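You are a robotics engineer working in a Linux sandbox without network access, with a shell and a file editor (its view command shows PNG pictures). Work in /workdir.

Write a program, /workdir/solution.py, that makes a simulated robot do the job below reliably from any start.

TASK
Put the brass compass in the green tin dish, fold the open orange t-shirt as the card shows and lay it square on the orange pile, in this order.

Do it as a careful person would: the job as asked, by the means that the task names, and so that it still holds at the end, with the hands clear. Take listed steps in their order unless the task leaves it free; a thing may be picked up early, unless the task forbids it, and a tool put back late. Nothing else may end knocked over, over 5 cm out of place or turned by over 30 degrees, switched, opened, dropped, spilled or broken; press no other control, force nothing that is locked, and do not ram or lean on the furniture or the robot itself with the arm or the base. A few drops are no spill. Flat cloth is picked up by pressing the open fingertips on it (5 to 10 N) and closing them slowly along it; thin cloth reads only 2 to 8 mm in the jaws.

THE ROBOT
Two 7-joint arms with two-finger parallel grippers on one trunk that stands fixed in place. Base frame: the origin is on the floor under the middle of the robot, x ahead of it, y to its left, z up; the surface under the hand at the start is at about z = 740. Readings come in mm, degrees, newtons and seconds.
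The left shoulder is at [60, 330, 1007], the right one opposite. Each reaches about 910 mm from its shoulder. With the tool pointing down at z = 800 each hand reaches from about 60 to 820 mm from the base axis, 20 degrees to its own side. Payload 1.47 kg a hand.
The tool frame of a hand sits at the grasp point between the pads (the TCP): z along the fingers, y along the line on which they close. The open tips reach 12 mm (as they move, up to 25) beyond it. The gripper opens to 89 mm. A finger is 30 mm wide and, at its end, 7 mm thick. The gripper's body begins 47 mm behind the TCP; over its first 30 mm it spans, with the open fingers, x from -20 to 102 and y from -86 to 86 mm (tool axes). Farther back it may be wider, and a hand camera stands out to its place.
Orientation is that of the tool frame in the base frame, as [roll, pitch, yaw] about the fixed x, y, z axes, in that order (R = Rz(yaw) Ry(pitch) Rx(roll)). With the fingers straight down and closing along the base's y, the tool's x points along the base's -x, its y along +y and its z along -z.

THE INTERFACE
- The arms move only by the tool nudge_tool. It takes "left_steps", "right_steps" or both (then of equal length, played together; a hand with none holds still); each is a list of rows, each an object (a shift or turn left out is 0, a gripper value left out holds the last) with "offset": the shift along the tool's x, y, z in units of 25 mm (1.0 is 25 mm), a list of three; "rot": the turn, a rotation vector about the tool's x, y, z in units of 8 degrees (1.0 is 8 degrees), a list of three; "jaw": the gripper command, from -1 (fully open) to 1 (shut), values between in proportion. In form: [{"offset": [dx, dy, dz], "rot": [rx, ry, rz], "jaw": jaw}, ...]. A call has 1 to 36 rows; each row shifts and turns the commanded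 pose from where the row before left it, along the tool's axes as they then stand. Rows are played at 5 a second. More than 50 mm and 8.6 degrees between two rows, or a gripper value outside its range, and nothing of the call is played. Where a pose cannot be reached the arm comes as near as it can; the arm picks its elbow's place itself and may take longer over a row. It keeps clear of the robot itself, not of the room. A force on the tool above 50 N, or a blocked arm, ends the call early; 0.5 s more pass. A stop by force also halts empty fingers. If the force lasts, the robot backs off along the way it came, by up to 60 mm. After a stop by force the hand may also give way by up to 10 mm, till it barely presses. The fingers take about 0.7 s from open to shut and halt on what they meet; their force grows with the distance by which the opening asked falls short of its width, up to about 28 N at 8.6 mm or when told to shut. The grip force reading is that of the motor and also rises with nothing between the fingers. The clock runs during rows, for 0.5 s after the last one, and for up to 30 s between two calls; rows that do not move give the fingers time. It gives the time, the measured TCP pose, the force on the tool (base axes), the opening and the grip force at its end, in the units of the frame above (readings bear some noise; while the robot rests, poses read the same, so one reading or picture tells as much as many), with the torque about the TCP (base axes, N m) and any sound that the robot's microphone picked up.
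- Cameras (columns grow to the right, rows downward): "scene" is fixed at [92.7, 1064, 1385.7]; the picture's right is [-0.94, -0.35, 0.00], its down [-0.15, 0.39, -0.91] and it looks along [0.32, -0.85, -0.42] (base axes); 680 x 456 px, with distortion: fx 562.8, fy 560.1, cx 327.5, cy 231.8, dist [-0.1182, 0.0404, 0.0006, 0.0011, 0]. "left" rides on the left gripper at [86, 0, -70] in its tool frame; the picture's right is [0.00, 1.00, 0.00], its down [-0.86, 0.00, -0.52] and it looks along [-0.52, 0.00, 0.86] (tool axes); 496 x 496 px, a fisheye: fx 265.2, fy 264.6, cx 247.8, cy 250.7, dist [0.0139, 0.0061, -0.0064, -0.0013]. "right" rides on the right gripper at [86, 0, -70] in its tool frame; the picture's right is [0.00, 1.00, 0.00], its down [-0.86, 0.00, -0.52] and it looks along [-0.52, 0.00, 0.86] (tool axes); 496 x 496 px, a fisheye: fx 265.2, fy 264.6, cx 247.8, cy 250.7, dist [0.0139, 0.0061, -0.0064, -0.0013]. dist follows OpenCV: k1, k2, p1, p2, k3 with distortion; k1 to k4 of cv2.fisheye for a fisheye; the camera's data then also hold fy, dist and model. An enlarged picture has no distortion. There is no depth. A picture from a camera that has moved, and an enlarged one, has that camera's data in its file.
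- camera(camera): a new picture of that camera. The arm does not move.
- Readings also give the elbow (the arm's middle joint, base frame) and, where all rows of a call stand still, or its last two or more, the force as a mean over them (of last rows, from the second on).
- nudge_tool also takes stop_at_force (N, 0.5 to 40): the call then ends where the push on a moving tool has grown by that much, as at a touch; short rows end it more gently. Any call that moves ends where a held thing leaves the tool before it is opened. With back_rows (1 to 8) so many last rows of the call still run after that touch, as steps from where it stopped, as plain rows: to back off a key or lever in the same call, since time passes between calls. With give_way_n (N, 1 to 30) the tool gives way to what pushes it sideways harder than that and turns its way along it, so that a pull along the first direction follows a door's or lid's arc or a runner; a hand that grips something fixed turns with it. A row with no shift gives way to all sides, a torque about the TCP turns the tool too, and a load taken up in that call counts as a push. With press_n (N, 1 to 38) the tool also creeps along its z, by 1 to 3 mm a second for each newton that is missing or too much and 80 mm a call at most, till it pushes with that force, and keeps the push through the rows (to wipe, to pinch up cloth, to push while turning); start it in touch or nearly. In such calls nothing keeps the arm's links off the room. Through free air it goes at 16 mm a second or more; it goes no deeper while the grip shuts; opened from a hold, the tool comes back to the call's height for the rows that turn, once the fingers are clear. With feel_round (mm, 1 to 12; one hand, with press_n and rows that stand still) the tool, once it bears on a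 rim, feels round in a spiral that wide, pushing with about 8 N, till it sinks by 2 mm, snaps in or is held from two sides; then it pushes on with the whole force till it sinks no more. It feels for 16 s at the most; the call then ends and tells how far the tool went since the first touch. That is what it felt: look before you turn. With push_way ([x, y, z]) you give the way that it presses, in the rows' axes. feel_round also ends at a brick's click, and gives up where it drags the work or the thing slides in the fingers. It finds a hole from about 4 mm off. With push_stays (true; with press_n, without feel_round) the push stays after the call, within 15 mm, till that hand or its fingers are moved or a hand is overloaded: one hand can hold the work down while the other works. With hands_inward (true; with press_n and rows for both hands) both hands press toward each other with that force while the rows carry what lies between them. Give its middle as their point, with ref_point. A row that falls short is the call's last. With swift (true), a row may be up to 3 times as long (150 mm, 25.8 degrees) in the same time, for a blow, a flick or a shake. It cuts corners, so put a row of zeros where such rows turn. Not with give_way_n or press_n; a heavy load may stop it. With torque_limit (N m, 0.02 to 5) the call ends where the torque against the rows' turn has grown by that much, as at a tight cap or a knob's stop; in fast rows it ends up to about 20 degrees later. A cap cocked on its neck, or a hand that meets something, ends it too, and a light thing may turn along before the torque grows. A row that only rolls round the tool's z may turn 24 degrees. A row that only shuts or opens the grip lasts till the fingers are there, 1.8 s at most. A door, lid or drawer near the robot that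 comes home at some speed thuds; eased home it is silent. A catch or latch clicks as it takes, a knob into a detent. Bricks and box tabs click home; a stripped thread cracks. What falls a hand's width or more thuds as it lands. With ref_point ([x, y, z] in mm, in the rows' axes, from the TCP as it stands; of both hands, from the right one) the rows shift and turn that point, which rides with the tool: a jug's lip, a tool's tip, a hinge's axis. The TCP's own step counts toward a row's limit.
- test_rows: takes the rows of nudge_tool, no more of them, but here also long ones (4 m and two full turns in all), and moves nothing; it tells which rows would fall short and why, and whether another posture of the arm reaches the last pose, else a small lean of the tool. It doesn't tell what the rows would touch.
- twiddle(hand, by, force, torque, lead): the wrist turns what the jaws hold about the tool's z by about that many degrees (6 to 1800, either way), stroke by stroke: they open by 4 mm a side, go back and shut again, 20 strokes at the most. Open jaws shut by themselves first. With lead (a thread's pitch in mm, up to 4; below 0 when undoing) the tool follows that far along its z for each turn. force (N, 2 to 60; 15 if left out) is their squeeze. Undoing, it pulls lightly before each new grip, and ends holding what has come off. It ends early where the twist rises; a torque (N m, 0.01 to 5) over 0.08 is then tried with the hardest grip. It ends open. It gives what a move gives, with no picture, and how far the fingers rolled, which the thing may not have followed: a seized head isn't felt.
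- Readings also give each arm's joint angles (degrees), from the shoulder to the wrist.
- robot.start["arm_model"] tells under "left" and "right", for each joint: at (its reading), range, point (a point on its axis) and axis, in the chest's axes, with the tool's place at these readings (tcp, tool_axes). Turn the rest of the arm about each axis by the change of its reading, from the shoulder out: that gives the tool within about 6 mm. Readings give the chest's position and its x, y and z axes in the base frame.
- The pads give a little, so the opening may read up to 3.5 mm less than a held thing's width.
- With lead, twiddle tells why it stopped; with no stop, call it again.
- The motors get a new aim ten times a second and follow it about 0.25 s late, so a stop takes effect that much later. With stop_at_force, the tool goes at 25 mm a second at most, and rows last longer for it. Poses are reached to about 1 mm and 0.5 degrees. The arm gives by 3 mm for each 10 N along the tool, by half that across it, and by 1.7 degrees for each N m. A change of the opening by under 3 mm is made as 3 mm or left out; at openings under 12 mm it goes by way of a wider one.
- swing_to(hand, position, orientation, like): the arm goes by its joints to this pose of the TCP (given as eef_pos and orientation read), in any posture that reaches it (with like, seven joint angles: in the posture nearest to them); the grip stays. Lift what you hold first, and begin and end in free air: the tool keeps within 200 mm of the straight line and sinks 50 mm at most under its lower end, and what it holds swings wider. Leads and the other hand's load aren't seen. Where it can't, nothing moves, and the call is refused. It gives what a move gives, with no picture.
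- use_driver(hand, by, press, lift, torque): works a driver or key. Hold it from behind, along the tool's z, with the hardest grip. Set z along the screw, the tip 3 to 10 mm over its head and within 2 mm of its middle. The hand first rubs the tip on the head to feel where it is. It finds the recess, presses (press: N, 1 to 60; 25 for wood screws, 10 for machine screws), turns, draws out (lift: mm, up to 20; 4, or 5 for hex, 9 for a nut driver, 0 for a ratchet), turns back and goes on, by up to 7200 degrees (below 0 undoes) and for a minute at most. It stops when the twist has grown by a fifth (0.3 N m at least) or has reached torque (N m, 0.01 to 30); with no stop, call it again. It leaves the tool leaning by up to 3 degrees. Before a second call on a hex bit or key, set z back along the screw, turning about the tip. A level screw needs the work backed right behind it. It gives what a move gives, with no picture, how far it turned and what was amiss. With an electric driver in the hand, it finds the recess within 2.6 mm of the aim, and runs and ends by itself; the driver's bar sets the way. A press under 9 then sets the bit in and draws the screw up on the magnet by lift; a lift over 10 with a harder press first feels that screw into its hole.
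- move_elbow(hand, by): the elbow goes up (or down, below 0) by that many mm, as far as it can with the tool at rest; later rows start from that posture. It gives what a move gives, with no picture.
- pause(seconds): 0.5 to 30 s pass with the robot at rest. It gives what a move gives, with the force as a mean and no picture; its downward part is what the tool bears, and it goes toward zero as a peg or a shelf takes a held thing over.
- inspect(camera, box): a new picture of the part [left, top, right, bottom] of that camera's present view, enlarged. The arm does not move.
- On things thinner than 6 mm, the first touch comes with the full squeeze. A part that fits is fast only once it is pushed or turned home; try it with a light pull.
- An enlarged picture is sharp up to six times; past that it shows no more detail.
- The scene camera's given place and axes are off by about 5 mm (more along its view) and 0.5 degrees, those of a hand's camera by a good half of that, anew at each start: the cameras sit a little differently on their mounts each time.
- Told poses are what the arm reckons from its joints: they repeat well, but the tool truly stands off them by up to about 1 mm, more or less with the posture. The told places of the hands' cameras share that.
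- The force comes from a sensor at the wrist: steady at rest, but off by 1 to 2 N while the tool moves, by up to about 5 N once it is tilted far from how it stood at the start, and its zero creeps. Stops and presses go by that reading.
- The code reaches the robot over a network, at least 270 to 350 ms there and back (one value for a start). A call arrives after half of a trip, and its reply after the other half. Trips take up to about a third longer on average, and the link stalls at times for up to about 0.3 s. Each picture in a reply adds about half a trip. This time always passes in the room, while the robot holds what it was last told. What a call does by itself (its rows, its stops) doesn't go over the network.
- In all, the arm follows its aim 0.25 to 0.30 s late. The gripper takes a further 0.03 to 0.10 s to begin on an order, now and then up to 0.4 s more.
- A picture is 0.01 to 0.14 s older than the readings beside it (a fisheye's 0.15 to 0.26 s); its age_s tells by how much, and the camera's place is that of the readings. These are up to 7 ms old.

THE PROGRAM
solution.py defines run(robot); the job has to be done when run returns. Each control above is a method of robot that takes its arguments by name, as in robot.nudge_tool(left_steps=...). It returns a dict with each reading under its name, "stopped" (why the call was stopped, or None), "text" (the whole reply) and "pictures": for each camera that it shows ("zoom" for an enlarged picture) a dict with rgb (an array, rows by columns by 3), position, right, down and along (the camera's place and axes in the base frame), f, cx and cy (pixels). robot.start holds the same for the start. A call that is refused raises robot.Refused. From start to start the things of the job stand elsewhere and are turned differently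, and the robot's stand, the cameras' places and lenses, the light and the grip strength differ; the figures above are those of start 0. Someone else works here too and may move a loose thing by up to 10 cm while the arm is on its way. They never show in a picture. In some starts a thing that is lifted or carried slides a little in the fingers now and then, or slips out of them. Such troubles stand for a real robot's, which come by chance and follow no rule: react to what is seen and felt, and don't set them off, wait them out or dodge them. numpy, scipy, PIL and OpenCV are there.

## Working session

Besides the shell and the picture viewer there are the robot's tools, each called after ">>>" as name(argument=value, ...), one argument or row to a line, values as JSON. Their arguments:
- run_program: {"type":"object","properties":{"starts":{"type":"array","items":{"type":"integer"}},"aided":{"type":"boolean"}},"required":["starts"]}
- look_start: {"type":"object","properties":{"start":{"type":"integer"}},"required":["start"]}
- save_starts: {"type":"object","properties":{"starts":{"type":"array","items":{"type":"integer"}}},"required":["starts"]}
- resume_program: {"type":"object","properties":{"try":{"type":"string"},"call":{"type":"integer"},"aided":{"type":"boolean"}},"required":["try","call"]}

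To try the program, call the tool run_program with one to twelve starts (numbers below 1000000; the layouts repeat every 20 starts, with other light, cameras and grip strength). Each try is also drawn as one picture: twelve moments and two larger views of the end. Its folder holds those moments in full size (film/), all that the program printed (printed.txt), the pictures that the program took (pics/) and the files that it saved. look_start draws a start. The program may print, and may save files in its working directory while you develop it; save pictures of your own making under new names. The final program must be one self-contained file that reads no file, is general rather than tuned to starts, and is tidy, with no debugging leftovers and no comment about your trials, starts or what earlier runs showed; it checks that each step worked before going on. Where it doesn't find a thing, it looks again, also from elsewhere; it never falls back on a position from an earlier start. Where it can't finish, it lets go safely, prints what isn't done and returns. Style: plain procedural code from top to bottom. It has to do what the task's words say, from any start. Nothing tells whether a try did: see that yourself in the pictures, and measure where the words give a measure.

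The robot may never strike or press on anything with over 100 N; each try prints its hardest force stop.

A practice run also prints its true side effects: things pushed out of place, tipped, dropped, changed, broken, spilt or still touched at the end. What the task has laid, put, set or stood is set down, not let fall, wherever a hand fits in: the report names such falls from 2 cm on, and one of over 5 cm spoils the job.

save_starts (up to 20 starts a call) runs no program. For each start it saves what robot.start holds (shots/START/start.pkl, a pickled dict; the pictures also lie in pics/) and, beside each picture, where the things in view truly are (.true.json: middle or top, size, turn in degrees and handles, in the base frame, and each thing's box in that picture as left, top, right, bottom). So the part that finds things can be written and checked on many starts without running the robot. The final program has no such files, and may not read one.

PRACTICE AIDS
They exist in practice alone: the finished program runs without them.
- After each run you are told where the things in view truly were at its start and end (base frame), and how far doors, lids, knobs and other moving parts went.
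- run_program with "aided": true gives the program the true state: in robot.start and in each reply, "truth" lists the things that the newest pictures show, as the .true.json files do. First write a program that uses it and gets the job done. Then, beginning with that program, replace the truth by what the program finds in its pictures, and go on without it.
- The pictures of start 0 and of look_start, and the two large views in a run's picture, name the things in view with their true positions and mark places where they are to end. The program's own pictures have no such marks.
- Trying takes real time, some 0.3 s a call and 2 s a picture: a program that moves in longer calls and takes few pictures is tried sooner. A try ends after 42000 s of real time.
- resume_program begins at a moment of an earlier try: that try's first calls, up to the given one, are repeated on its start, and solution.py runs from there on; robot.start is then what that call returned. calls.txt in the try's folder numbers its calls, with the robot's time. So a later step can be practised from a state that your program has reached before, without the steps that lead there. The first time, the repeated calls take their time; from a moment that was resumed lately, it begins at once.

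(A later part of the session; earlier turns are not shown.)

>>> run_program(
  starts=[1048,1049,1050,1051,1052,1053,1054,1055,1056,1057,1058,1059],
)

```text
start 1048: the program ran to its end; ended at 165 s after 80 calls; force stops 0; side effects: none; picture: runs/027_start1048/film.png
truly, at the start (base frame, mm): brass compass middle [420.0, -151.0, 791.0], turned -76.0 degrees; compass dish top [650.0, -165.0, 744.0], turned -89.0 degrees; orange t-shirt middle [521.0, 216.0, 742.0], its own corners (two of the hem, then the upper outer ends) [[271.0, 353.0, 742.0], [312.0, 22.0, 742.0], [666.0, -21.0, 743.0], [604.0, 481.0, 743.0]], the middle of its top edge [722.0, 241.0, 742.0], 100% lying open; folded orange t-shirt middle [424.0, -157.0, 771.0], turned -100.0 degrees; folded orange t-shirt middle [433.0, -159.0, 750.0], turned -102.0 degrees; green tin dish middle [650.0, -165.0, 750.0], turned -89.0 degrees; folding card middle [822.0, -98.0, 873.0], turned -90.0 degrees
truly, at the end (base frame, mm): brass compass middle [651.0, -166.0, 753.0], turned -75.0 degrees; compass dish top [650.0, -165.0, 744.0], turned -89.0 degrees; orange t-shirt middle [419.0, -151.0, 794.0], its own corners (two of the hem, then the upper outer ends) [[533.0, -140.0, 791.0], [520.0, -201.0, 791.0], [464.0, -111.0, 791.0], [459.0, -194.0, 794.0]], the middle of its top edge [522.0, -164.0, 789.0], 27% lying open; folded orange t-shirt middle [424.0, -156.0, 771.0], turned -100.0 degrees; folded orange t-shirt middle [433.0, -159.0, 750.0], turned -102.0 degrees; green tin dish middle [650.0, -165.0, 750.0], turned -89.0 degrees; folding card middle [822.0, -98.0, 873.0], turned -90.0 degrees
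Done: the compass is in the dish and the folded t-shirt lies on the pile.

start 1049: the program ran to its end; ended at 157 s after 76 calls; force stops 0; side effects: none; picture: runs/027_start1049/film.png
truly, at the start (base frame, mm): brass compass middle [380.0, -172.0, 791.0], turned -67.0 degrees; compass dish top [598.0, -186.0, 744.0], turned -85.0 degrees; orange t-shirt middle [471.0, 216.0, 742.0], its own corners (two of the hem, then the upper outer ends) [[221.0, 353.0, 742.0], [262.0, 22.0, 742.0], [616.0, -21.0, 743.0], [554.0, 480.0, 743.0]], the middle of its top edge [672.0, 241.0, 742.0], 100% lying open; folded orange t-shirt middle [385.0, -177.0, 771.0], turned -91.0 degrees; folded orange t-shirt middle [395.0, -175.0, 750.0], turned -93.0 degrees; green tin dish middle [598.0, -186.0, 750.0], turned -85.0 degrees; folding card middle [779.0, -138.0, 873.0], turned -91.0 degrees
truly, at the end (base frame, mm): brass compass middle [597.0, -188.0, 753.0], turned -61.0 degrees; compass dish top [598.0, -186.0, 744.0], turned -85.0 degrees; orange t-shirt middle [380.0, -177.0, 794.0], its own corners (two of the hem, then the upper outer ends) [[482.0, -151.0, 791.0], [485.0, -204.0, 793.0], [421.0, -127.0, 791.0], [411.0, -203.0, 794.0]], the middle of its top edge [490.0, -179.0, 790.0], 26% lying open; folded orange t-shirt middle [385.0, -177.0, 771.0], turned -91.0 degrees; folded orange t-shirt middle [395.0, -175.0, 750.0], turned -93.0 degrees; green tin dish middle [598.0, -186.0, 750.0], turned -85.0 degrees; folding card middle [779.0, -138.0, 873.0], turned -91.0 degrees
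Done: the compass is in the dish and the folded t-shirt lies on the pile.

start 1050: the program ran to its end; ended at 166 s after 76 calls; force stops 0; side effects: none; picture: runs/027_start1050/film.png
truly, at the start (base frame, mm): brass compass middle [366.0, -224.0, 791.0], turned -50.0 degrees; compass dish top [595.0, -183.0, 744.0], turned -100.0 degrees; orange t-shirt middle [455.0, 223.0, 742.0], its own corners (two of the hem, then the upper outer ends) [[204.0, 359.0, 742.0], [246.0, 29.0, 742.0], [601.0, -13.0, 743.0], [537.0, 488.0, 743.0]], the middle of its top edge [656.0, 248.0, 742.0], 100% lying open; folded orange t-shirt middle [371.0, -227.0, 771.0], turned -74.0 degrees; folded orange t-shirt middle [381.0, -216.0, 750.0], turned -77.0 degrees; green tin dish middle [595.0, -183.0, 750.0], turned -100.0 degrees; folding card middle [784.0, -115.0, 873.0], turned -89.0 degrees
truly, at the end (base frame, mm): brass compass middle [595.0, -181.0, 753.0], turned -59.0 degrees; compass dish top [595.0, -183.0, 744.0], turned -100.0 degrees; orange t-shirt middle [358.0, -232.0, 793.0], its own corners (two of the hem, then the upper outer ends) [[454.0, -177.0, 791.0], [454.0, -223.0, 799.0], [407.0, -188.0, 792.0], [415.0, -261.0, 795.0]], the middle of its top edge [462.0, -204.0, 795.0], 28% lying open; folded orange t-shirt middle [371.0, -227.0, 771.0], turned -74.0 degrees; folded orange t-shirt middle [381.0, -216.0, 750.0], turned -77.0 degrees; green tin dish middle [595.0, -183.0, 750.0], turned -100.0 degrees; folding card middle [784.0, -115.0, 873.0], turned -89.0 degrees
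Done: the compass is in the dish and the folded t-shirt lies on the pile.

start 1051: the program ran to its end; ended at 166 s after 76 calls; force stops 0; side effects: none; picture: runs/027_start1051/film.png
truly, at the start (base frame, mm): brass compass middle [405.0, -257.0, 791.0], turned -62.0 degrees; compass dish top [631.0, -222.0, 744.0], turned -78.0 degrees; orange t-shirt middle [521.0, 216.0, 742.0], its own corners (two of the hem, then the upper outer ends) [[271.0, 353.0, 742.0], [312.0, 22.0, 742.0], [666.0, -21.0, 743.0], [604.0, 481.0, 743.0]], the middle of its top edge [722.0, 241.0, 742.0], 100% lying open; folded orange t-shirt middle [410.0, -261.0, 771.0], turned -86.0 degrees; folded orange t-shirt middle [422.0, -255.0, 750.0], turned -89.0 degrees; green tin dish middle [631.0, -222.0, 750.0], turned -78.0 degrees
truly, at the end (base frame, mm): brass compass middle [629.0, -222.0, 753.0], turned -51.0 degrees; compass dish top [631.0, -222.0, 744.0], turned -78.0 degrees; orange t-shirt middle [400.0, -264.0, 794.0], its own corners (two of the hem, then the upper outer ends) [[508.0, -225.0, 795.0], [510.0, -294.0, 792.0], [457.0, -272.0, 794.0], [435.0, -248.0, 799.0]], the middle of its top edge [505.0, -245.0, 791.0], 27% lying open; folded orange t-shirt middle [410.0, -261.0, 771.0], turned -86.0 degrees; folded orange t-shirt middle [423.0, -255.0, 750.0], turned -89.0 degrees; green tin dish middle [631.0, -222.0, 750.0], turned -78.0 degrees
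Done: the compass is in the dish and the folded t-shirt lies on the pile.

start 1052: the program ran to its end; ended at 169 s after 78 calls; force stops 0; side effects: none; picture: runs/027_start1052/film.png
truly, at the start (base frame, mm): brass compass middle [363.0, -168.0, 791.0], turned -82.0 degrees; compass dish top [604.0, -73.0, 744.0], turned -71.0 degrees; orange t-shirt middle [471.0, 266.0, 742.0], its own corners (two of the hem, then the upper outer ends) [[221.0, 403.0, 742.0], [261.0, 72.0, 742.0], [616.0, 29.0, 743.0], [554.0, 530.0, 743.0]], the middle of its top edge [672.0, 291.0, 742.0], 100% lying open; folded orange t-shirt middle [366.0, -174.0, 771.0], turned -106.0 degrees; folded orange t-shirt middle [376.0, -173.0, 750.0], turned -108.0 degrees; green tin dish middle [604.0, -73.0, 750.0], turned -71.0 degrees; folding card middle [794.0, -1.0, 873.0], turned -87.0 degrees
truly, at the end (base frame, mm): brass compass middle [605.0, -77.0, 753.0], turned -63.0 degrees; compass dish top [604.0, -73.0, 744.0], turned -71.0 degrees; orange t-shirt middle [363.0, -176.0, 794.0], its own corners (two of the hem, then the upper outer ends) [[473.0, -180.0, 796.0], [457.0, -232.0, 792.0], [421.0, -158.0, 794.0], [396.0, -229.0, 796.0]], the middle of its top edge [462.0, -210.0, 794.0], 27% lying open; folded orange t-shirt middle [366.0, -174.0, 771.0], turned -106.0 degrees; folded orange t-shirt middle [376.0, -173.0, 750.0], turned -108.0 degrees; green tin dish middle [604.0, -73.0, 750.0], turned -71.0 degrees
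Done: the compass is in the dish and the folded t-shirt lies on the pile.

start 1053: the program ran to its end; ended at 170 s after 76 calls; force stops 0; side effects: none; picture: runs/027_start1053/film.png
truly, at the start (base frame, mm): brass compass middle [422.0, -116.0, 791.0], turned -86.0 degrees; compass dish top [644.0, -216.0, 744.0], turned -84.0 degrees; orange t-shirt middle [521.0, 266.0, 742.0], its own corners (two of the hem, then the upper outer ends) [[271.0, 403.0, 742.0], [311.0, 72.0, 742.0], [666.0, 29.0, 743.0], [604.0, 531.0, 743.0]], the middle of its top edge [722.0, 291.0, 742.0], 100% lying open; folded orange t-shirt middle [425.0, -122.0, 771.0], turned -110.0 degrees; folded orange t-shirt middle [434.0, -119.0, 750.0], turned -113.0 degrees; green tin dish middle [644.0, -216.0, 750.0], turned -84.0 degrees; folding card middle [826.0, -103.0, 873.0], turned -89.0 degrees
truly, at the end (base frame, mm): brass compass middle [642.0, -217.0, 753.0], turned -81.0 degrees; compass dish top [644.0, -216.0, 744.0], turned -84.0 degrees; orange t-shirt middle [417.0, -123.0, 794.0], its own corners (two of the hem, then the upper outer ends) [[516.0, -150.0, 797.0], [507.0, -189.0, 789.0], [466.0, -132.0, 790.0], [444.0, -159.0, 794.0]], the middle of its top edge [518.0, -159.0, 799.0], 26% lying open; folded orange t-shirt middle [425.0, -122.0, 771.0], turned -110.0 degrees; folded orange t-shirt middle [434.0, -118.0, 750.0], turned -113.0 degrees; green tin dish middle [644.0, -216.0, 750.0], turned -84.0 degrees
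Done: the compass is in the dish and the folded t-shirt lies on the pile.

start 1054: the program ran to its end; ended at 164 s after 76 calls; force stops 0; side effects: none; picture: runs/027_start1054/film.png
truly, at the start (base frame, mm): brass compass middle [344.0, -270.0, 791.0], turned -66.0 degrees; compass dish top [600.0, -254.0, 744.0], turned -98.0 degrees; orange t-shirt middle [471.0, 166.0, 742.0], its own corners (two of the hem, then the upper outer ends) [[221.0, 303.0, 742.0], [262.0, -28.0, 742.0], [616.0, -71.0, 743.0], [554.0, 430.0, 743.0]], the middle of its top edge [672.0, 191.0, 742.0], 100% lying open; folded orange t-shirt middle [349.0, -275.0, 771.0], turned -89.0 degrees; folded orange t-shirt middle [359.0, -272.0, 750.0], turned -92.0 degrees; green tin dish middle [600.0, -254.0, 750.0], turned -98.0 degrees
truly, at the end (base frame, mm): brass compass middle [598.0, -260.0, 753.0], turned -70.0 degrees; compass dish top [600.0, -254.0, 744.0], turned -98.0 degrees; orange t-shirt middle [348.0, -267.0, 794.0], its own corners (two of the hem, then the upper outer ends) [[454.0, -240.0, 791.0], [456.0, -308.0, 792.0], [393.0, -240.0, 798.0], [396.0, -286.0, 792.0]], the middle of its top edge [450.0, -259.0, 793.0], 27% lying open; folded orange t-shirt middle [349.0, -275.0, 771.0], turned -89.0 degrees; folded orange t-shirt middle [359.0, -272.0, 750.0], turned -92.0 degrees; green tin dish middle [600.0, -254.0, 750.0], turned -98.0 degrees; folding card middle [793.0, -130.0, 873.0], turned -91.0 degrees
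Done: the compass is in the dish and the folded t-shirt lies on the pile.

start 1055: the program ran to its end; ended at 168 s after 78 calls; force stops 0; side effects: none; picture: runs/027_start1055/film.png
truly, at the start (base frame, mm): brass compass middle [350.0, -144.0, 791.0], turned -60.0 degrees; compass dish top [571.0, -125.0, 744.0], turned -91.0 degrees; orange t-shirt middle [471.0, 266.0, 742.0], its own corners (two of the hem, then the upper outer ends) [[221.0, 403.0, 742.0], [261.0, 72.0, 742.0], [616.0, 29.0, 743.0], [554.0, 530.0, 743.0]], the middle of its top edge [672.0, 291.0, 742.0], 100% lying open; folded orange t-shirt middle [356.0, -148.0, 771.0], turned -84.0 degrees; folded orange t-shirt middle [368.0, -140.0, 750.0], turned -86.0 degrees; green tin dish middle [571.0, -125.0, 750.0], turned -91.0 degrees; folding card middle [785.0, -31.0, 873.0], turned -87.0 degrees
truly, at the end (base frame, mm): brass compass middle [572.0, -130.0, 753.0], turned -62.0 degrees; compass dish top [571.0, -125.0, 744.0], turned -91.0 degrees; orange t-shirt middle [354.0, -151.0, 793.0], its own corners (two of the hem, then the upper outer ends) [[459.0, -114.0, 795.0], [460.0, -170.0, 792.0], [402.0, -107.0, 792.0], [400.0, -189.0, 798.0]], the middle of its top edge [461.0, -140.0, 794.0], 27% lying open; folded orange t-shirt middle [356.0, -149.0, 771.0], turned -84.0 degrees; green tin dish middle [571.0, -125.0, 750.0], turned -91.0 degrees; folded orange t-shirt middle [368.0, -140.0, 750.0], turned -86.0 degrees; folding card middle [785.0, -31.0, 873.0], turned -87.0 degrees
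Done: the compass is in the dish and the folded t-shirt lies on the pile.

start 1056: the program ran to its end; ended at 175 s after 76 calls; force stops 0; side effects: none; picture: runs/027_start1056/film.png
truly, at the start (base frame, mm): brass compass middle [388.0, -221.0, 791.0], turned -63.0 degrees; compass dish top [609.0, -144.0, 744.0], turned -98.0 degrees; orange t-shirt middle [471.0, 216.0, 742.0], its own corners (two of the hem, then the upper outer ends) [[221.0, 353.0, 742.0], [262.0, 22.0, 742.0], [616.0, -21.0, 743.0], [554.0, 480.0, 743.0]], the middle of its top edge [672.0, 241.0, 742.0], 100% lying open; folded orange t-shirt middle [393.0, -226.0, 771.0], turned -87.0 degrees; folded orange t-shirt middle [404.0, -220.0, 750.0], turned -90.0 degrees; green tin dish middle [609.0, -144.0, 750.0], turned -98.0 degrees; folding card middle [788.0, -76.0, 873.0], turned -87.0 degrees
truly, at the end (base frame, mm): brass compass middle [610.0, -142.0, 753.0], turned -72.0 degrees; compass dish top [609.0, -144.0, 744.0], turned -98.0 degrees; orange t-shirt middle [389.0, -214.0, 794.0], its own corners (two of the hem, then the upper outer ends) [[497.0, -151.0, 786.0], [489.0, -246.0, 795.0], [422.0, -188.0, 800.0], [427.0, -198.0, 798.0]], the middle of its top edge [496.0, -212.0, 787.0], 28% lying open; folded orange t-shirt middle [393.0, -226.0, 771.0], turned -87.0 degrees; folded orange t-shirt middle [404.0, -220.0, 750.0], turned -90.0 degrees; green tin dish middle [609.0, -144.0, 750.0], turned -98.0 degrees
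Done: the compass is in the dish and the folded t-shirt lies on the pile.

start 1057: the program ran to its end; ended at 162 s after 76 calls; force stops 0; side effects: none; picture: runs/027_start1057/film.png
truly, at the start (base frame, mm): brass compass middle [338.0, -149.0, 791.0], turned -63.0 degrees; compass dish top [570.0, -193.0, 744.0], turned -78.0 degrees; orange t-shirt middle [471.0, 266.0, 742.0], its own corners (two of the hem, then the upper outer ends) [[221.0, 403.0, 742.0], [262.0, 72.0, 742.0], [616.0, 29.0, 743.0], [554.0, 530.0, 743.0]], the middle of its top edge [672.0, 290.0, 742.0], 100% lying open; folded orange t-shirt middle [343.0, -154.0, 771.0], turned -87.0 degrees; folded orange t-shirt middle [354.0, -148.0, 750.0], turned -89.0 degrees; green tin dish middle [570.0, -193.0, 750.0], turned -78.0 degrees; folding card middle [784.0, -102.0, 873.0], turned -93.0 degrees
truly, at the end (base frame, mm): brass compass middle [569.0, -193.0, 753.0], turned -51.0 degrees; compass dish top [570.0, -193.0, 744.0], turned -78.0 degrees; orange t-shirt middle [336.0, -154.0, 794.0], its own corners (two of the hem, then the upper outer ends) [[440.0, -115.0, 789.0], [443.0, -188.0, 791.0], [386.0, -119.0, 791.0], [372.0, -187.0, 793.0]], the middle of its top edge [446.0, -149.0, 787.0], 27% lying open; folded orange t-shirt middle [343.0, -154.0, 771.0], turned -87.0 degrees; folded orange t-shirt middle [354.0, -148.0, 750.0], turned -89.0 degrees; green tin dish middle [570.0, -193.0, 750.0], turned -78.0 degrees; folding card middle [784.0, -102.0, 873.0], turned -93.0 degrees
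Done: the compass is in the dish and the folded t-shirt lies on the pile.

start 1058: the program ran to its end; ended at 165 s after 76 calls; force stops 0; side effects: none; picture: runs/027_start1058/film.png
truly, at the start (base frame, mm): brass compass middle [426.0, -194.0, 791.0], turned -72.0 degrees; compass dish top [647.0, -200.0, 744.0], turned -102.0 degrees; orange t-shirt middle [521.0, 166.0, 742.0], its own corners (two of the hem, then the upper outer ends) [[271.0, 303.0, 742.0], [312.0, -28.0, 742.0], [666.0, -71.0, 743.0], [604.0, 431.0, 743.0]], the middle of its top edge [722.0, 191.0, 742.0], 100% lying open; green tin dish middle [647.0, -200.0, 750.0], turned -102.0 degrees; folded orange t-shirt middle [431.0, -200.0, 771.0], turned -96.0 degrees; folding card middle [842.0, -181.0, 873.0], turned -88.0 degrees; folded orange t-shirt middle [441.0, -202.0, 750.0], turned -99.0 degrees
truly, at the end (base frame, mm): brass compass middle [646.0, -202.0, 753.0], turned -84.0 degrees; compass dish top [647.0, -200.0, 744.0], turned -102.0 degrees; orange t-shirt middle [425.0, -196.0, 795.0], its own corners (two of the hem, then the upper outer ends) [[532.0, -184.0, 793.0], [524.0, -272.0, 798.0], [459.0, -200.0, 801.0], [447.0, -195.0, 801.0]], the middle of its top edge [535.0, -205.0, 787.0], 27% lying open; folded orange t-shirt middle [431.0, -200.0, 771.0], turned -96.0 degrees; folded orange t-shirt middle [441.0, -203.0, 750.0], turned -99.0 degrees; green tin dish middle [647.0, -200.0, 750.0], turned -102.0 degrees
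Done: the compass is in the dish and the folded t-shirt lies on the pile.

start 1059: the program ran to its end; ended at 159 s after 76 calls; force stops 0; side effects: none; picture: runs/027_start1059/film.png
truly, at the start (base frame, mm): brass compass middle [378.0, -155.0, 791.0], turned -56.0 degrees; compass dish top [594.0, -264.0, 744.0], turned -96.0 degrees; orange t-shirt middle [471.0, 216.0, 742.0], its own corners (two of the hem, then the upper outer ends) [[221.0, 353.0, 742.0], [262.0, 22.0, 742.0], [616.0, -21.0, 743.0], [554.0, 480.0, 743.0]], the middle of its top edge [672.0, 241.0, 742.0], 100% lying open; folded orange t-shirt middle [383.0, -159.0, 771.0], turned -80.0 degrees; folded orange t-shirt middle [394.0, -147.0, 750.0], turned -82.0 degrees; green tin dish middle [594.0, -264.0, 750.0], turned -96.0 degrees
truly, at the end (base frame, mm): brass compass middle [594.0, -265.0, 753.0], turned -62.0 degrees; compass dish top [594.0, -264.0, 744.0], turned -96.0 degrees; orange t-shirt middle [377.0, -165.0, 794.0], its own corners (two of the hem, then the upper outer ends) [[475.0, -126.0, 791.0], [488.0, -177.0, 793.0], [418.0, -134.0, 790.0], [432.0, -210.0, 795.0]], the middle of its top edge [486.0, -146.0, 791.0], 27% lying open; folded orange t-shirt middle [383.0, -159.0, 771.0], turned -80.0 degrees; folded orange t-shirt middle [394.0, -147.0, 750.0], turned -82.0 degrees; green tin dish middle [594.0, -264.0, 750.0], turned -96.0 degrees; folding card middle [787.0, -142.0, 873.0], turned -88.0 degrees
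Done: the compass is in the dish and the folded t-shirt lies on the pile.
```

```bash
cd /workdir; python meas.py 27; python fin.py 27; for k in 1048 1052 1055; do awk '{printf "%s ", substr($4,1,3)}' runs/027_start$k/calls.txt; echo; done; awk '{printf "%s ", substr($4,1,3)}' runs/027_start1049/calls.txt
```

```text
start  L80  R80   L0   R0 L-80 R-80 Wcol Wfol farL farR farM nrL  nrR  pr_u pr_v  ang  top
1048  104  -92   92  -88   82  -84  196  166  104  104   97 -111 -112  -55    5  4.2    0
1049   89  -96   86  -90   82  -85  185  168  107  106  100 -112 -117  -49   -2 -1.8    0
1050   90  -86   91  -93   88  -80  176  168   96   90   91 -118 -120  -58    2 -2.8    0
1051   96  -94   90  -92   83  -86  190  169   92   98   88 -122 -120  -66    2  4.0    0
1052   91 -106   82 -105   78  -92  198  169  104  115  106 -106 -110  -52   -6 -2.8    0
1053   88  -96   84  -90   80  -84  184  163   98   98  100 -112 -114  -54   -0  0.0    0
1054  100  -94   94  -88   81  -84  195  165  102  106   98 -112 -112  -52    7  5.2    0
1055   88 -108   84 -104   79  -91  196  170  102  112  106 -111 -126  -49   -7 -1.8    0
1056  112  -88   99  -84   94  -79  201  173  113  106  103 -104 -107  -41   12 -3.0    0
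1057   95  -98   92  -90   89  -80  192  168  110  101   98 -107 -113  -47    6 -4.2    0
1058   91 -102   88  -88   90  -84  194  174  113  106   99 -112 -116  -48    6 -2.5    0
1059   90  -96   86  -88   84  -84  186  169   99  102   97 -112 -115  -51   -5 -0.8    0
mean   95  -96   89  -92   84  -84  191  168  103  104   98 -112 -115  -52    2 -0.5    0
sd    7.3  6.2  4.8  6.1  4.8  3.8  6.6  2.9  6.5  6.4  5.0  4.5  4.8  6.1  5.6  3.1  0.0
start | median edge L R far near | max L R far near | size W L (median) W L (max) | pile L R far near
1048   92   88  102  112 |  105   92  114  113 |  180  215  197  227 |   88   91   99  111 | out 13
1049   84   89  104  114 |   90   96  116  116 |  174  218  186  232 |   88   90   96  114 | out 12
1050   92   92   94  124 |   96   98  106  130 |  184  218  194  236 |   96   84   97  112 | out 13
1051   88   91   94  122 |   98   94  104  122 |  180  216  193  227 |   92   88   94  114 | out 10
1052   80  104  108  108 |   90  110  123  110 |  184  215  200  234 |   84   95  101  110 | out 16
1053   84   92  100  116 |   92  106  112  118 |  176  216  197  230 |   90   90   96  115 | out 14
1054   92   88  104  112 |  103   94  114  114 |  180  216  198  228 |   90   92   99  110 | out 10
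1055   82  102  108  112 |   89  112  121  124 |  184  221  200  245 |   84   96  100  112 | out 12
1056   98   82  110  106 |  112   88  122  107 |  181  215  201  228 |   90   88  104  106 | out 14
1057   92   90  104  112 |   96   98  116  116 |  183  216  195  232 |   93   86   98  112 | out 12
1058   88   86  107  111 |   90  100  122  112 |  174  218  190  234 |   88   90   99  111 | out 14
1059   88   88  101  118 |   92   99  112  120 |  176  219  190  232 |   92   87   94  116 | out 11
mean   89   91  103  114 |   96   99  115  117 |  180  217  195  232 |   89   90   98  112 |
swi cam swi cam nud cam nud cam nud nud nud nud nud cam nud nud nud nud nud cam nud cam nud nud nud swi nud cam nud cam cam nud nud nud nud nud nud nud nud nud cam nud cam cam nud nud nud nud nud nud nud nud cam swi nud cam swi nud cam cam nud nud nud nud nud nud cam nud nud nud nud nud swi swi nud cam nud cam nud cam 
swi cam swi cam nud cam nud cam nud nud nud nud nud cam nud nud nud nud nud cam nud cam nud nud nud swi nud cam nud cam cam nud nud nud nud nud nud nud nud nud cam nud cam cam nud nud nud nud nud nud nud nud cam swi nud cam swi nud cam cam nud nud nud nud nud nud cam nud nud nud nud nud swi swi nud cam nud cam 
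swi cam swi cam nud cam nud cam nud nud nud nud nud cam nud nud nud nud nud cam nud nud nud swi nud cam nud cam cam nud nud nud nud nud nud nud nud nud cam nud cam cam nud nud nud nud nud nud nud nud cam swi nud cam swi nud cam cam nud nud nud nud nud nud cam nud nud nud nud nud swi swi nud cam nud cam nud cam 
swi cam swi cam nud cam nud cam nud nud nud nud nud cam nud nud nud nud nud cam nud nud nud swi nud cam nud cam cam nud nud nud nud nud nud nud nud nud cam nud cam cam nud nud nud nud nud nud nud nud cam swi nud cam swi nud cam cam nud nud nud nud nud nud cam nud nud nud nud nud swi swi nud cam nud cam 
```

View /workdir/view/a.jpg

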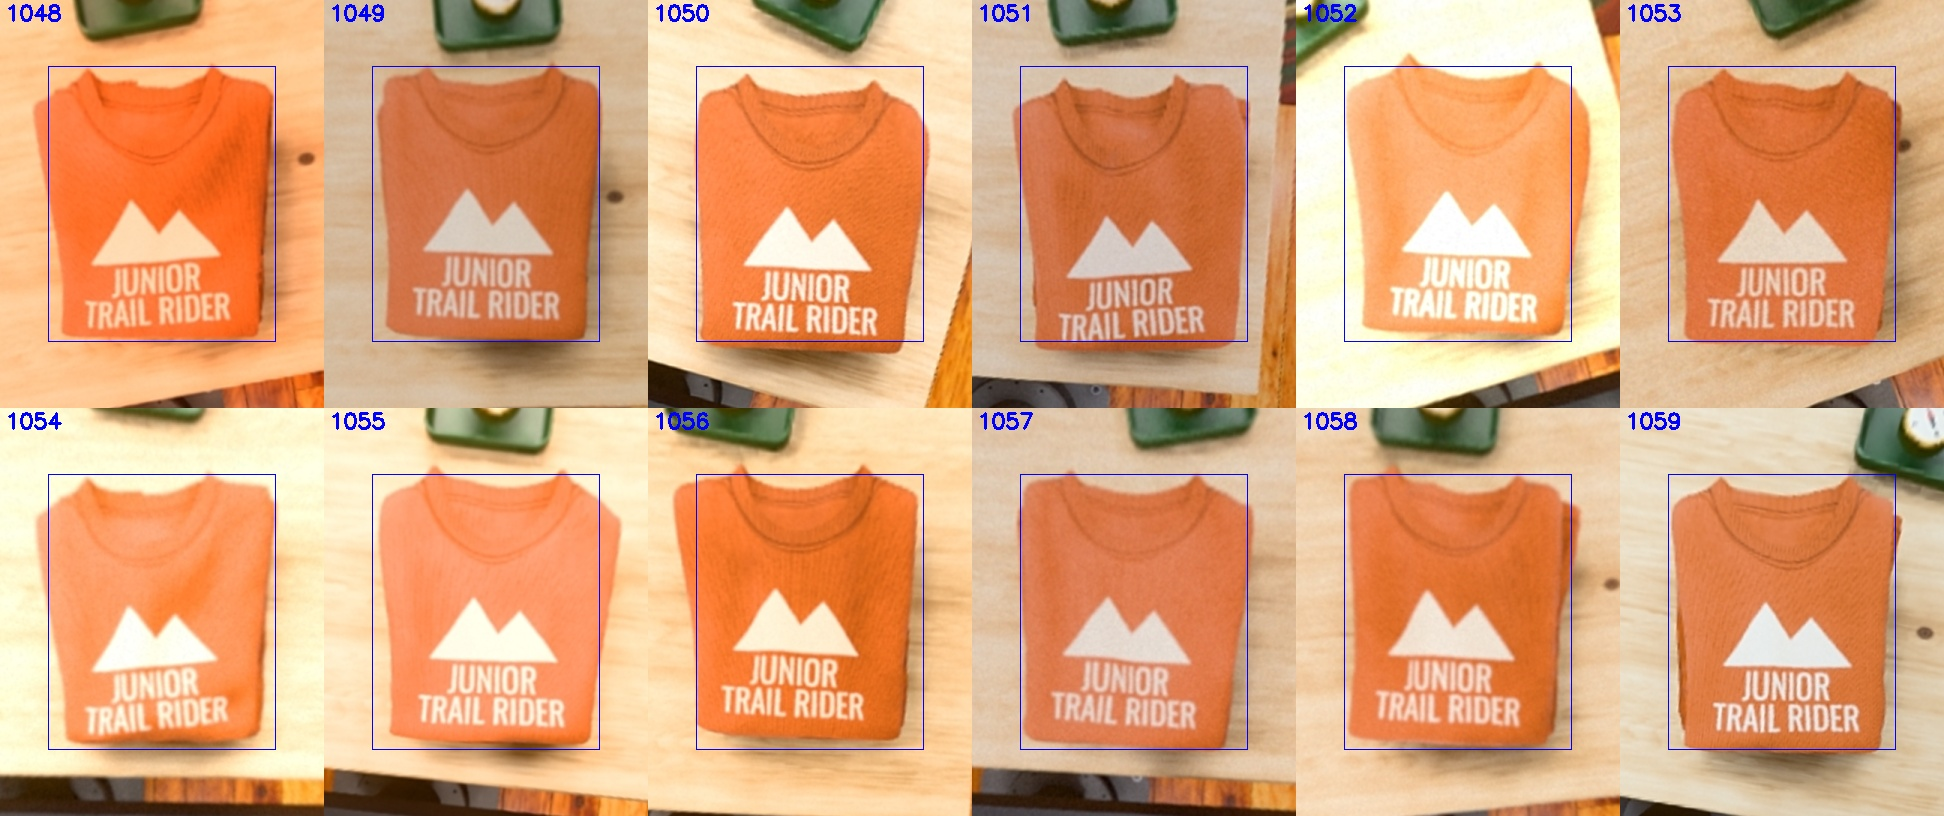

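```bash
cd /workdir; cp -r src old/src_027; grep -n "CROSS_BITE *=\|FOLD_V *=\|CROSS_PULL *=" runs/014_start6*/solution.py | head -4; python meas.py 14; python rect.py 14 0
```

```text
runs/014_start60/solution.py:23:FOLD_V = 82.0        # the side folds, from the shirt's middle line
runs/014_start60/solution.py:462:SIDE_BITE, CROSS_BITE = 34, 50                             # the openings that gather the ridge
runs/014_start60/solution.py:705:    if roll: CROSS_PULL=0.5
runs/014_start61/solution.py:23:FOLD_V = 82.0        # the side folds, from the shirt's middle line
start  L80  R80   L0   R0 L-80 R-80 Wcol Wfol farL farR farM nrL  nrR  pr_u pr_v  ang  top
  52   94  -76  106  -82   93  -81  170  174   89   84   85 -114 -114  -61   10  2.5  820 vh 52 roll 0 
  53   88 -104   82 -100   80  -96  193  176  104  111  106 -110 -112  -61   -3  1.0  814 vh 60 roll 4 
  54   92  -97   84  -91   80  -90  190  170  114  112  108 -106 -108  -42    7  5.0  815 vh 68 roll 5 
  55  100  -85   94  -85   88  -86  185  174  110  104   98 -109 -111  -48    6  3.2  813 vh 68 roll 0 iron
  56  120  -80  110  -80   96  -77  200  172  102  100   94 -115 -112  -51   14  3.2  815 vh 52 roll 0 
  57  102  -90   97  -88   86  -81  191  168  102   98   97 -109 -112  -53    3  0.8  812 vh 60 roll 4 
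  58  102  -90   93  -90   84  -89  192  173  111  106  102 -108 -111  -46    3  5.5  814 vh 68 roll 5 
  59   98  -94   89  -92   89  -86  192  175  123  114  112 -106 -108  -36    5  0.2  812 vh 68 roll 0 iron
  60  102  -94   90  -92   88  -90  195  178  114  108  104 -108 -112  -44    5  1.2  813 vh 68 roll 0 iron
  61  108  -99   90  -96   82  -86  208  169  106  110  102 -108 -109  -45   -1 -2.5  817 vh 60 roll 4 
  62  100  -96   92  -90   87  -86  197  174  110  110  106 -114 -112  -50    0  5.2  815 vh 68 roll 5 
  63   94 -101   86  -98   82  -93  196  174  114  114  106 -106 -108  -34   -5  1.0  814 vh 68 roll 0 iron
mean  100  -92   93  -90   86  -87  192  173  108  106  102 -110 -111  -48    4  2.2  814
sd    7.9  8.1  7.9  5.7  4.7  5.0  8.8  2.9  8.3  8.3  6.8  3.0  1.7  8.1  5.2  2.3  2.1
```

View /workdir/view/a.jpg

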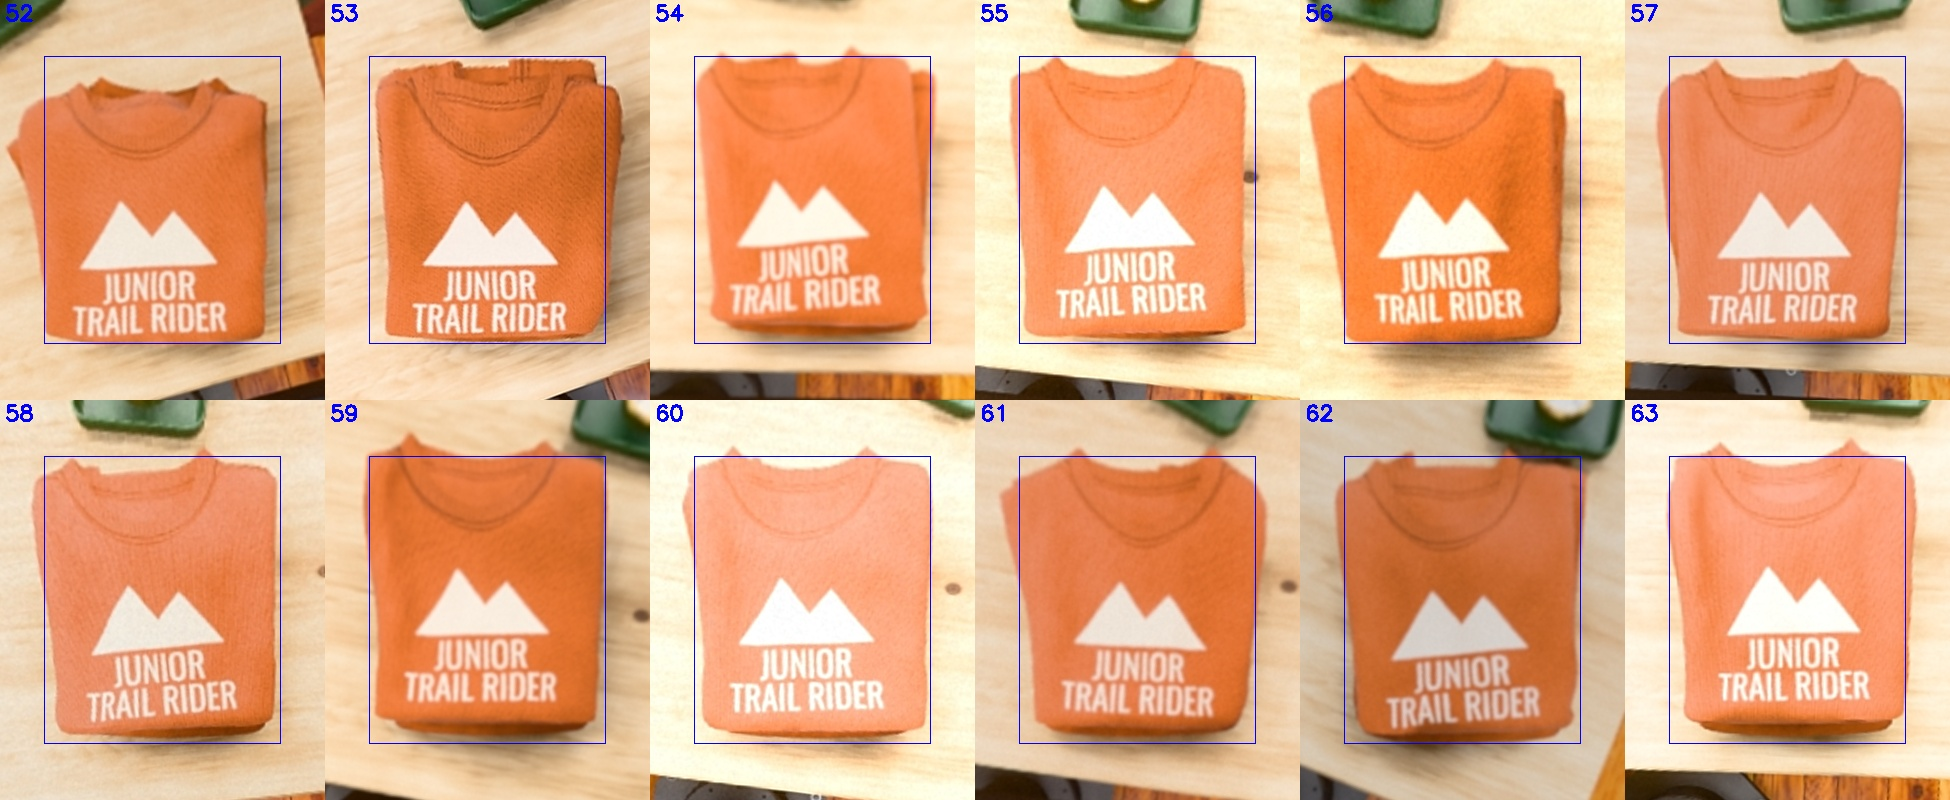

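```bash
cd /workdir; ls; cmp solution.py old/solution_027.py && echo same; wc solution.py; cat mk.sh; ls src exp
```

```text
data.py
dur.py
exp
fin.py
fl.py
geo.py
ik.py
meas.py
mk.sh
multi.py
old
ov.py
pics
rect.py
runs
sheet.py
shots
solution.py
src
start0
strip.py
strips.py
t1.py
t10.py
t11.py
t12.py
t13.py
t14.py
t15.py
t16.py
t17.py
t18.py
t19.py
t2.py
t20.py
t21.py
t22.py
t3.py
t4.py
t5.py
t6.py
t7.py
t8.py
t9.py
view
same
  778  4705 35823 solution.py
#!/bin/bash
cd /workdir; cat src/a_head.py src/b_see.py src/c_move.py src/d_job.py "$@" > solution.py
exp:
c1.py
c2.py
d1.py
e1.py
e2.py
e3.py
e4.py
f.py
lib.py
r1.py
v1.py
v2.py
v3.py
v4.py
v5.py
v6.py
v7.py

src:
a_head.py
b_see.py
c_move.py
d_job.py
dev.py
```

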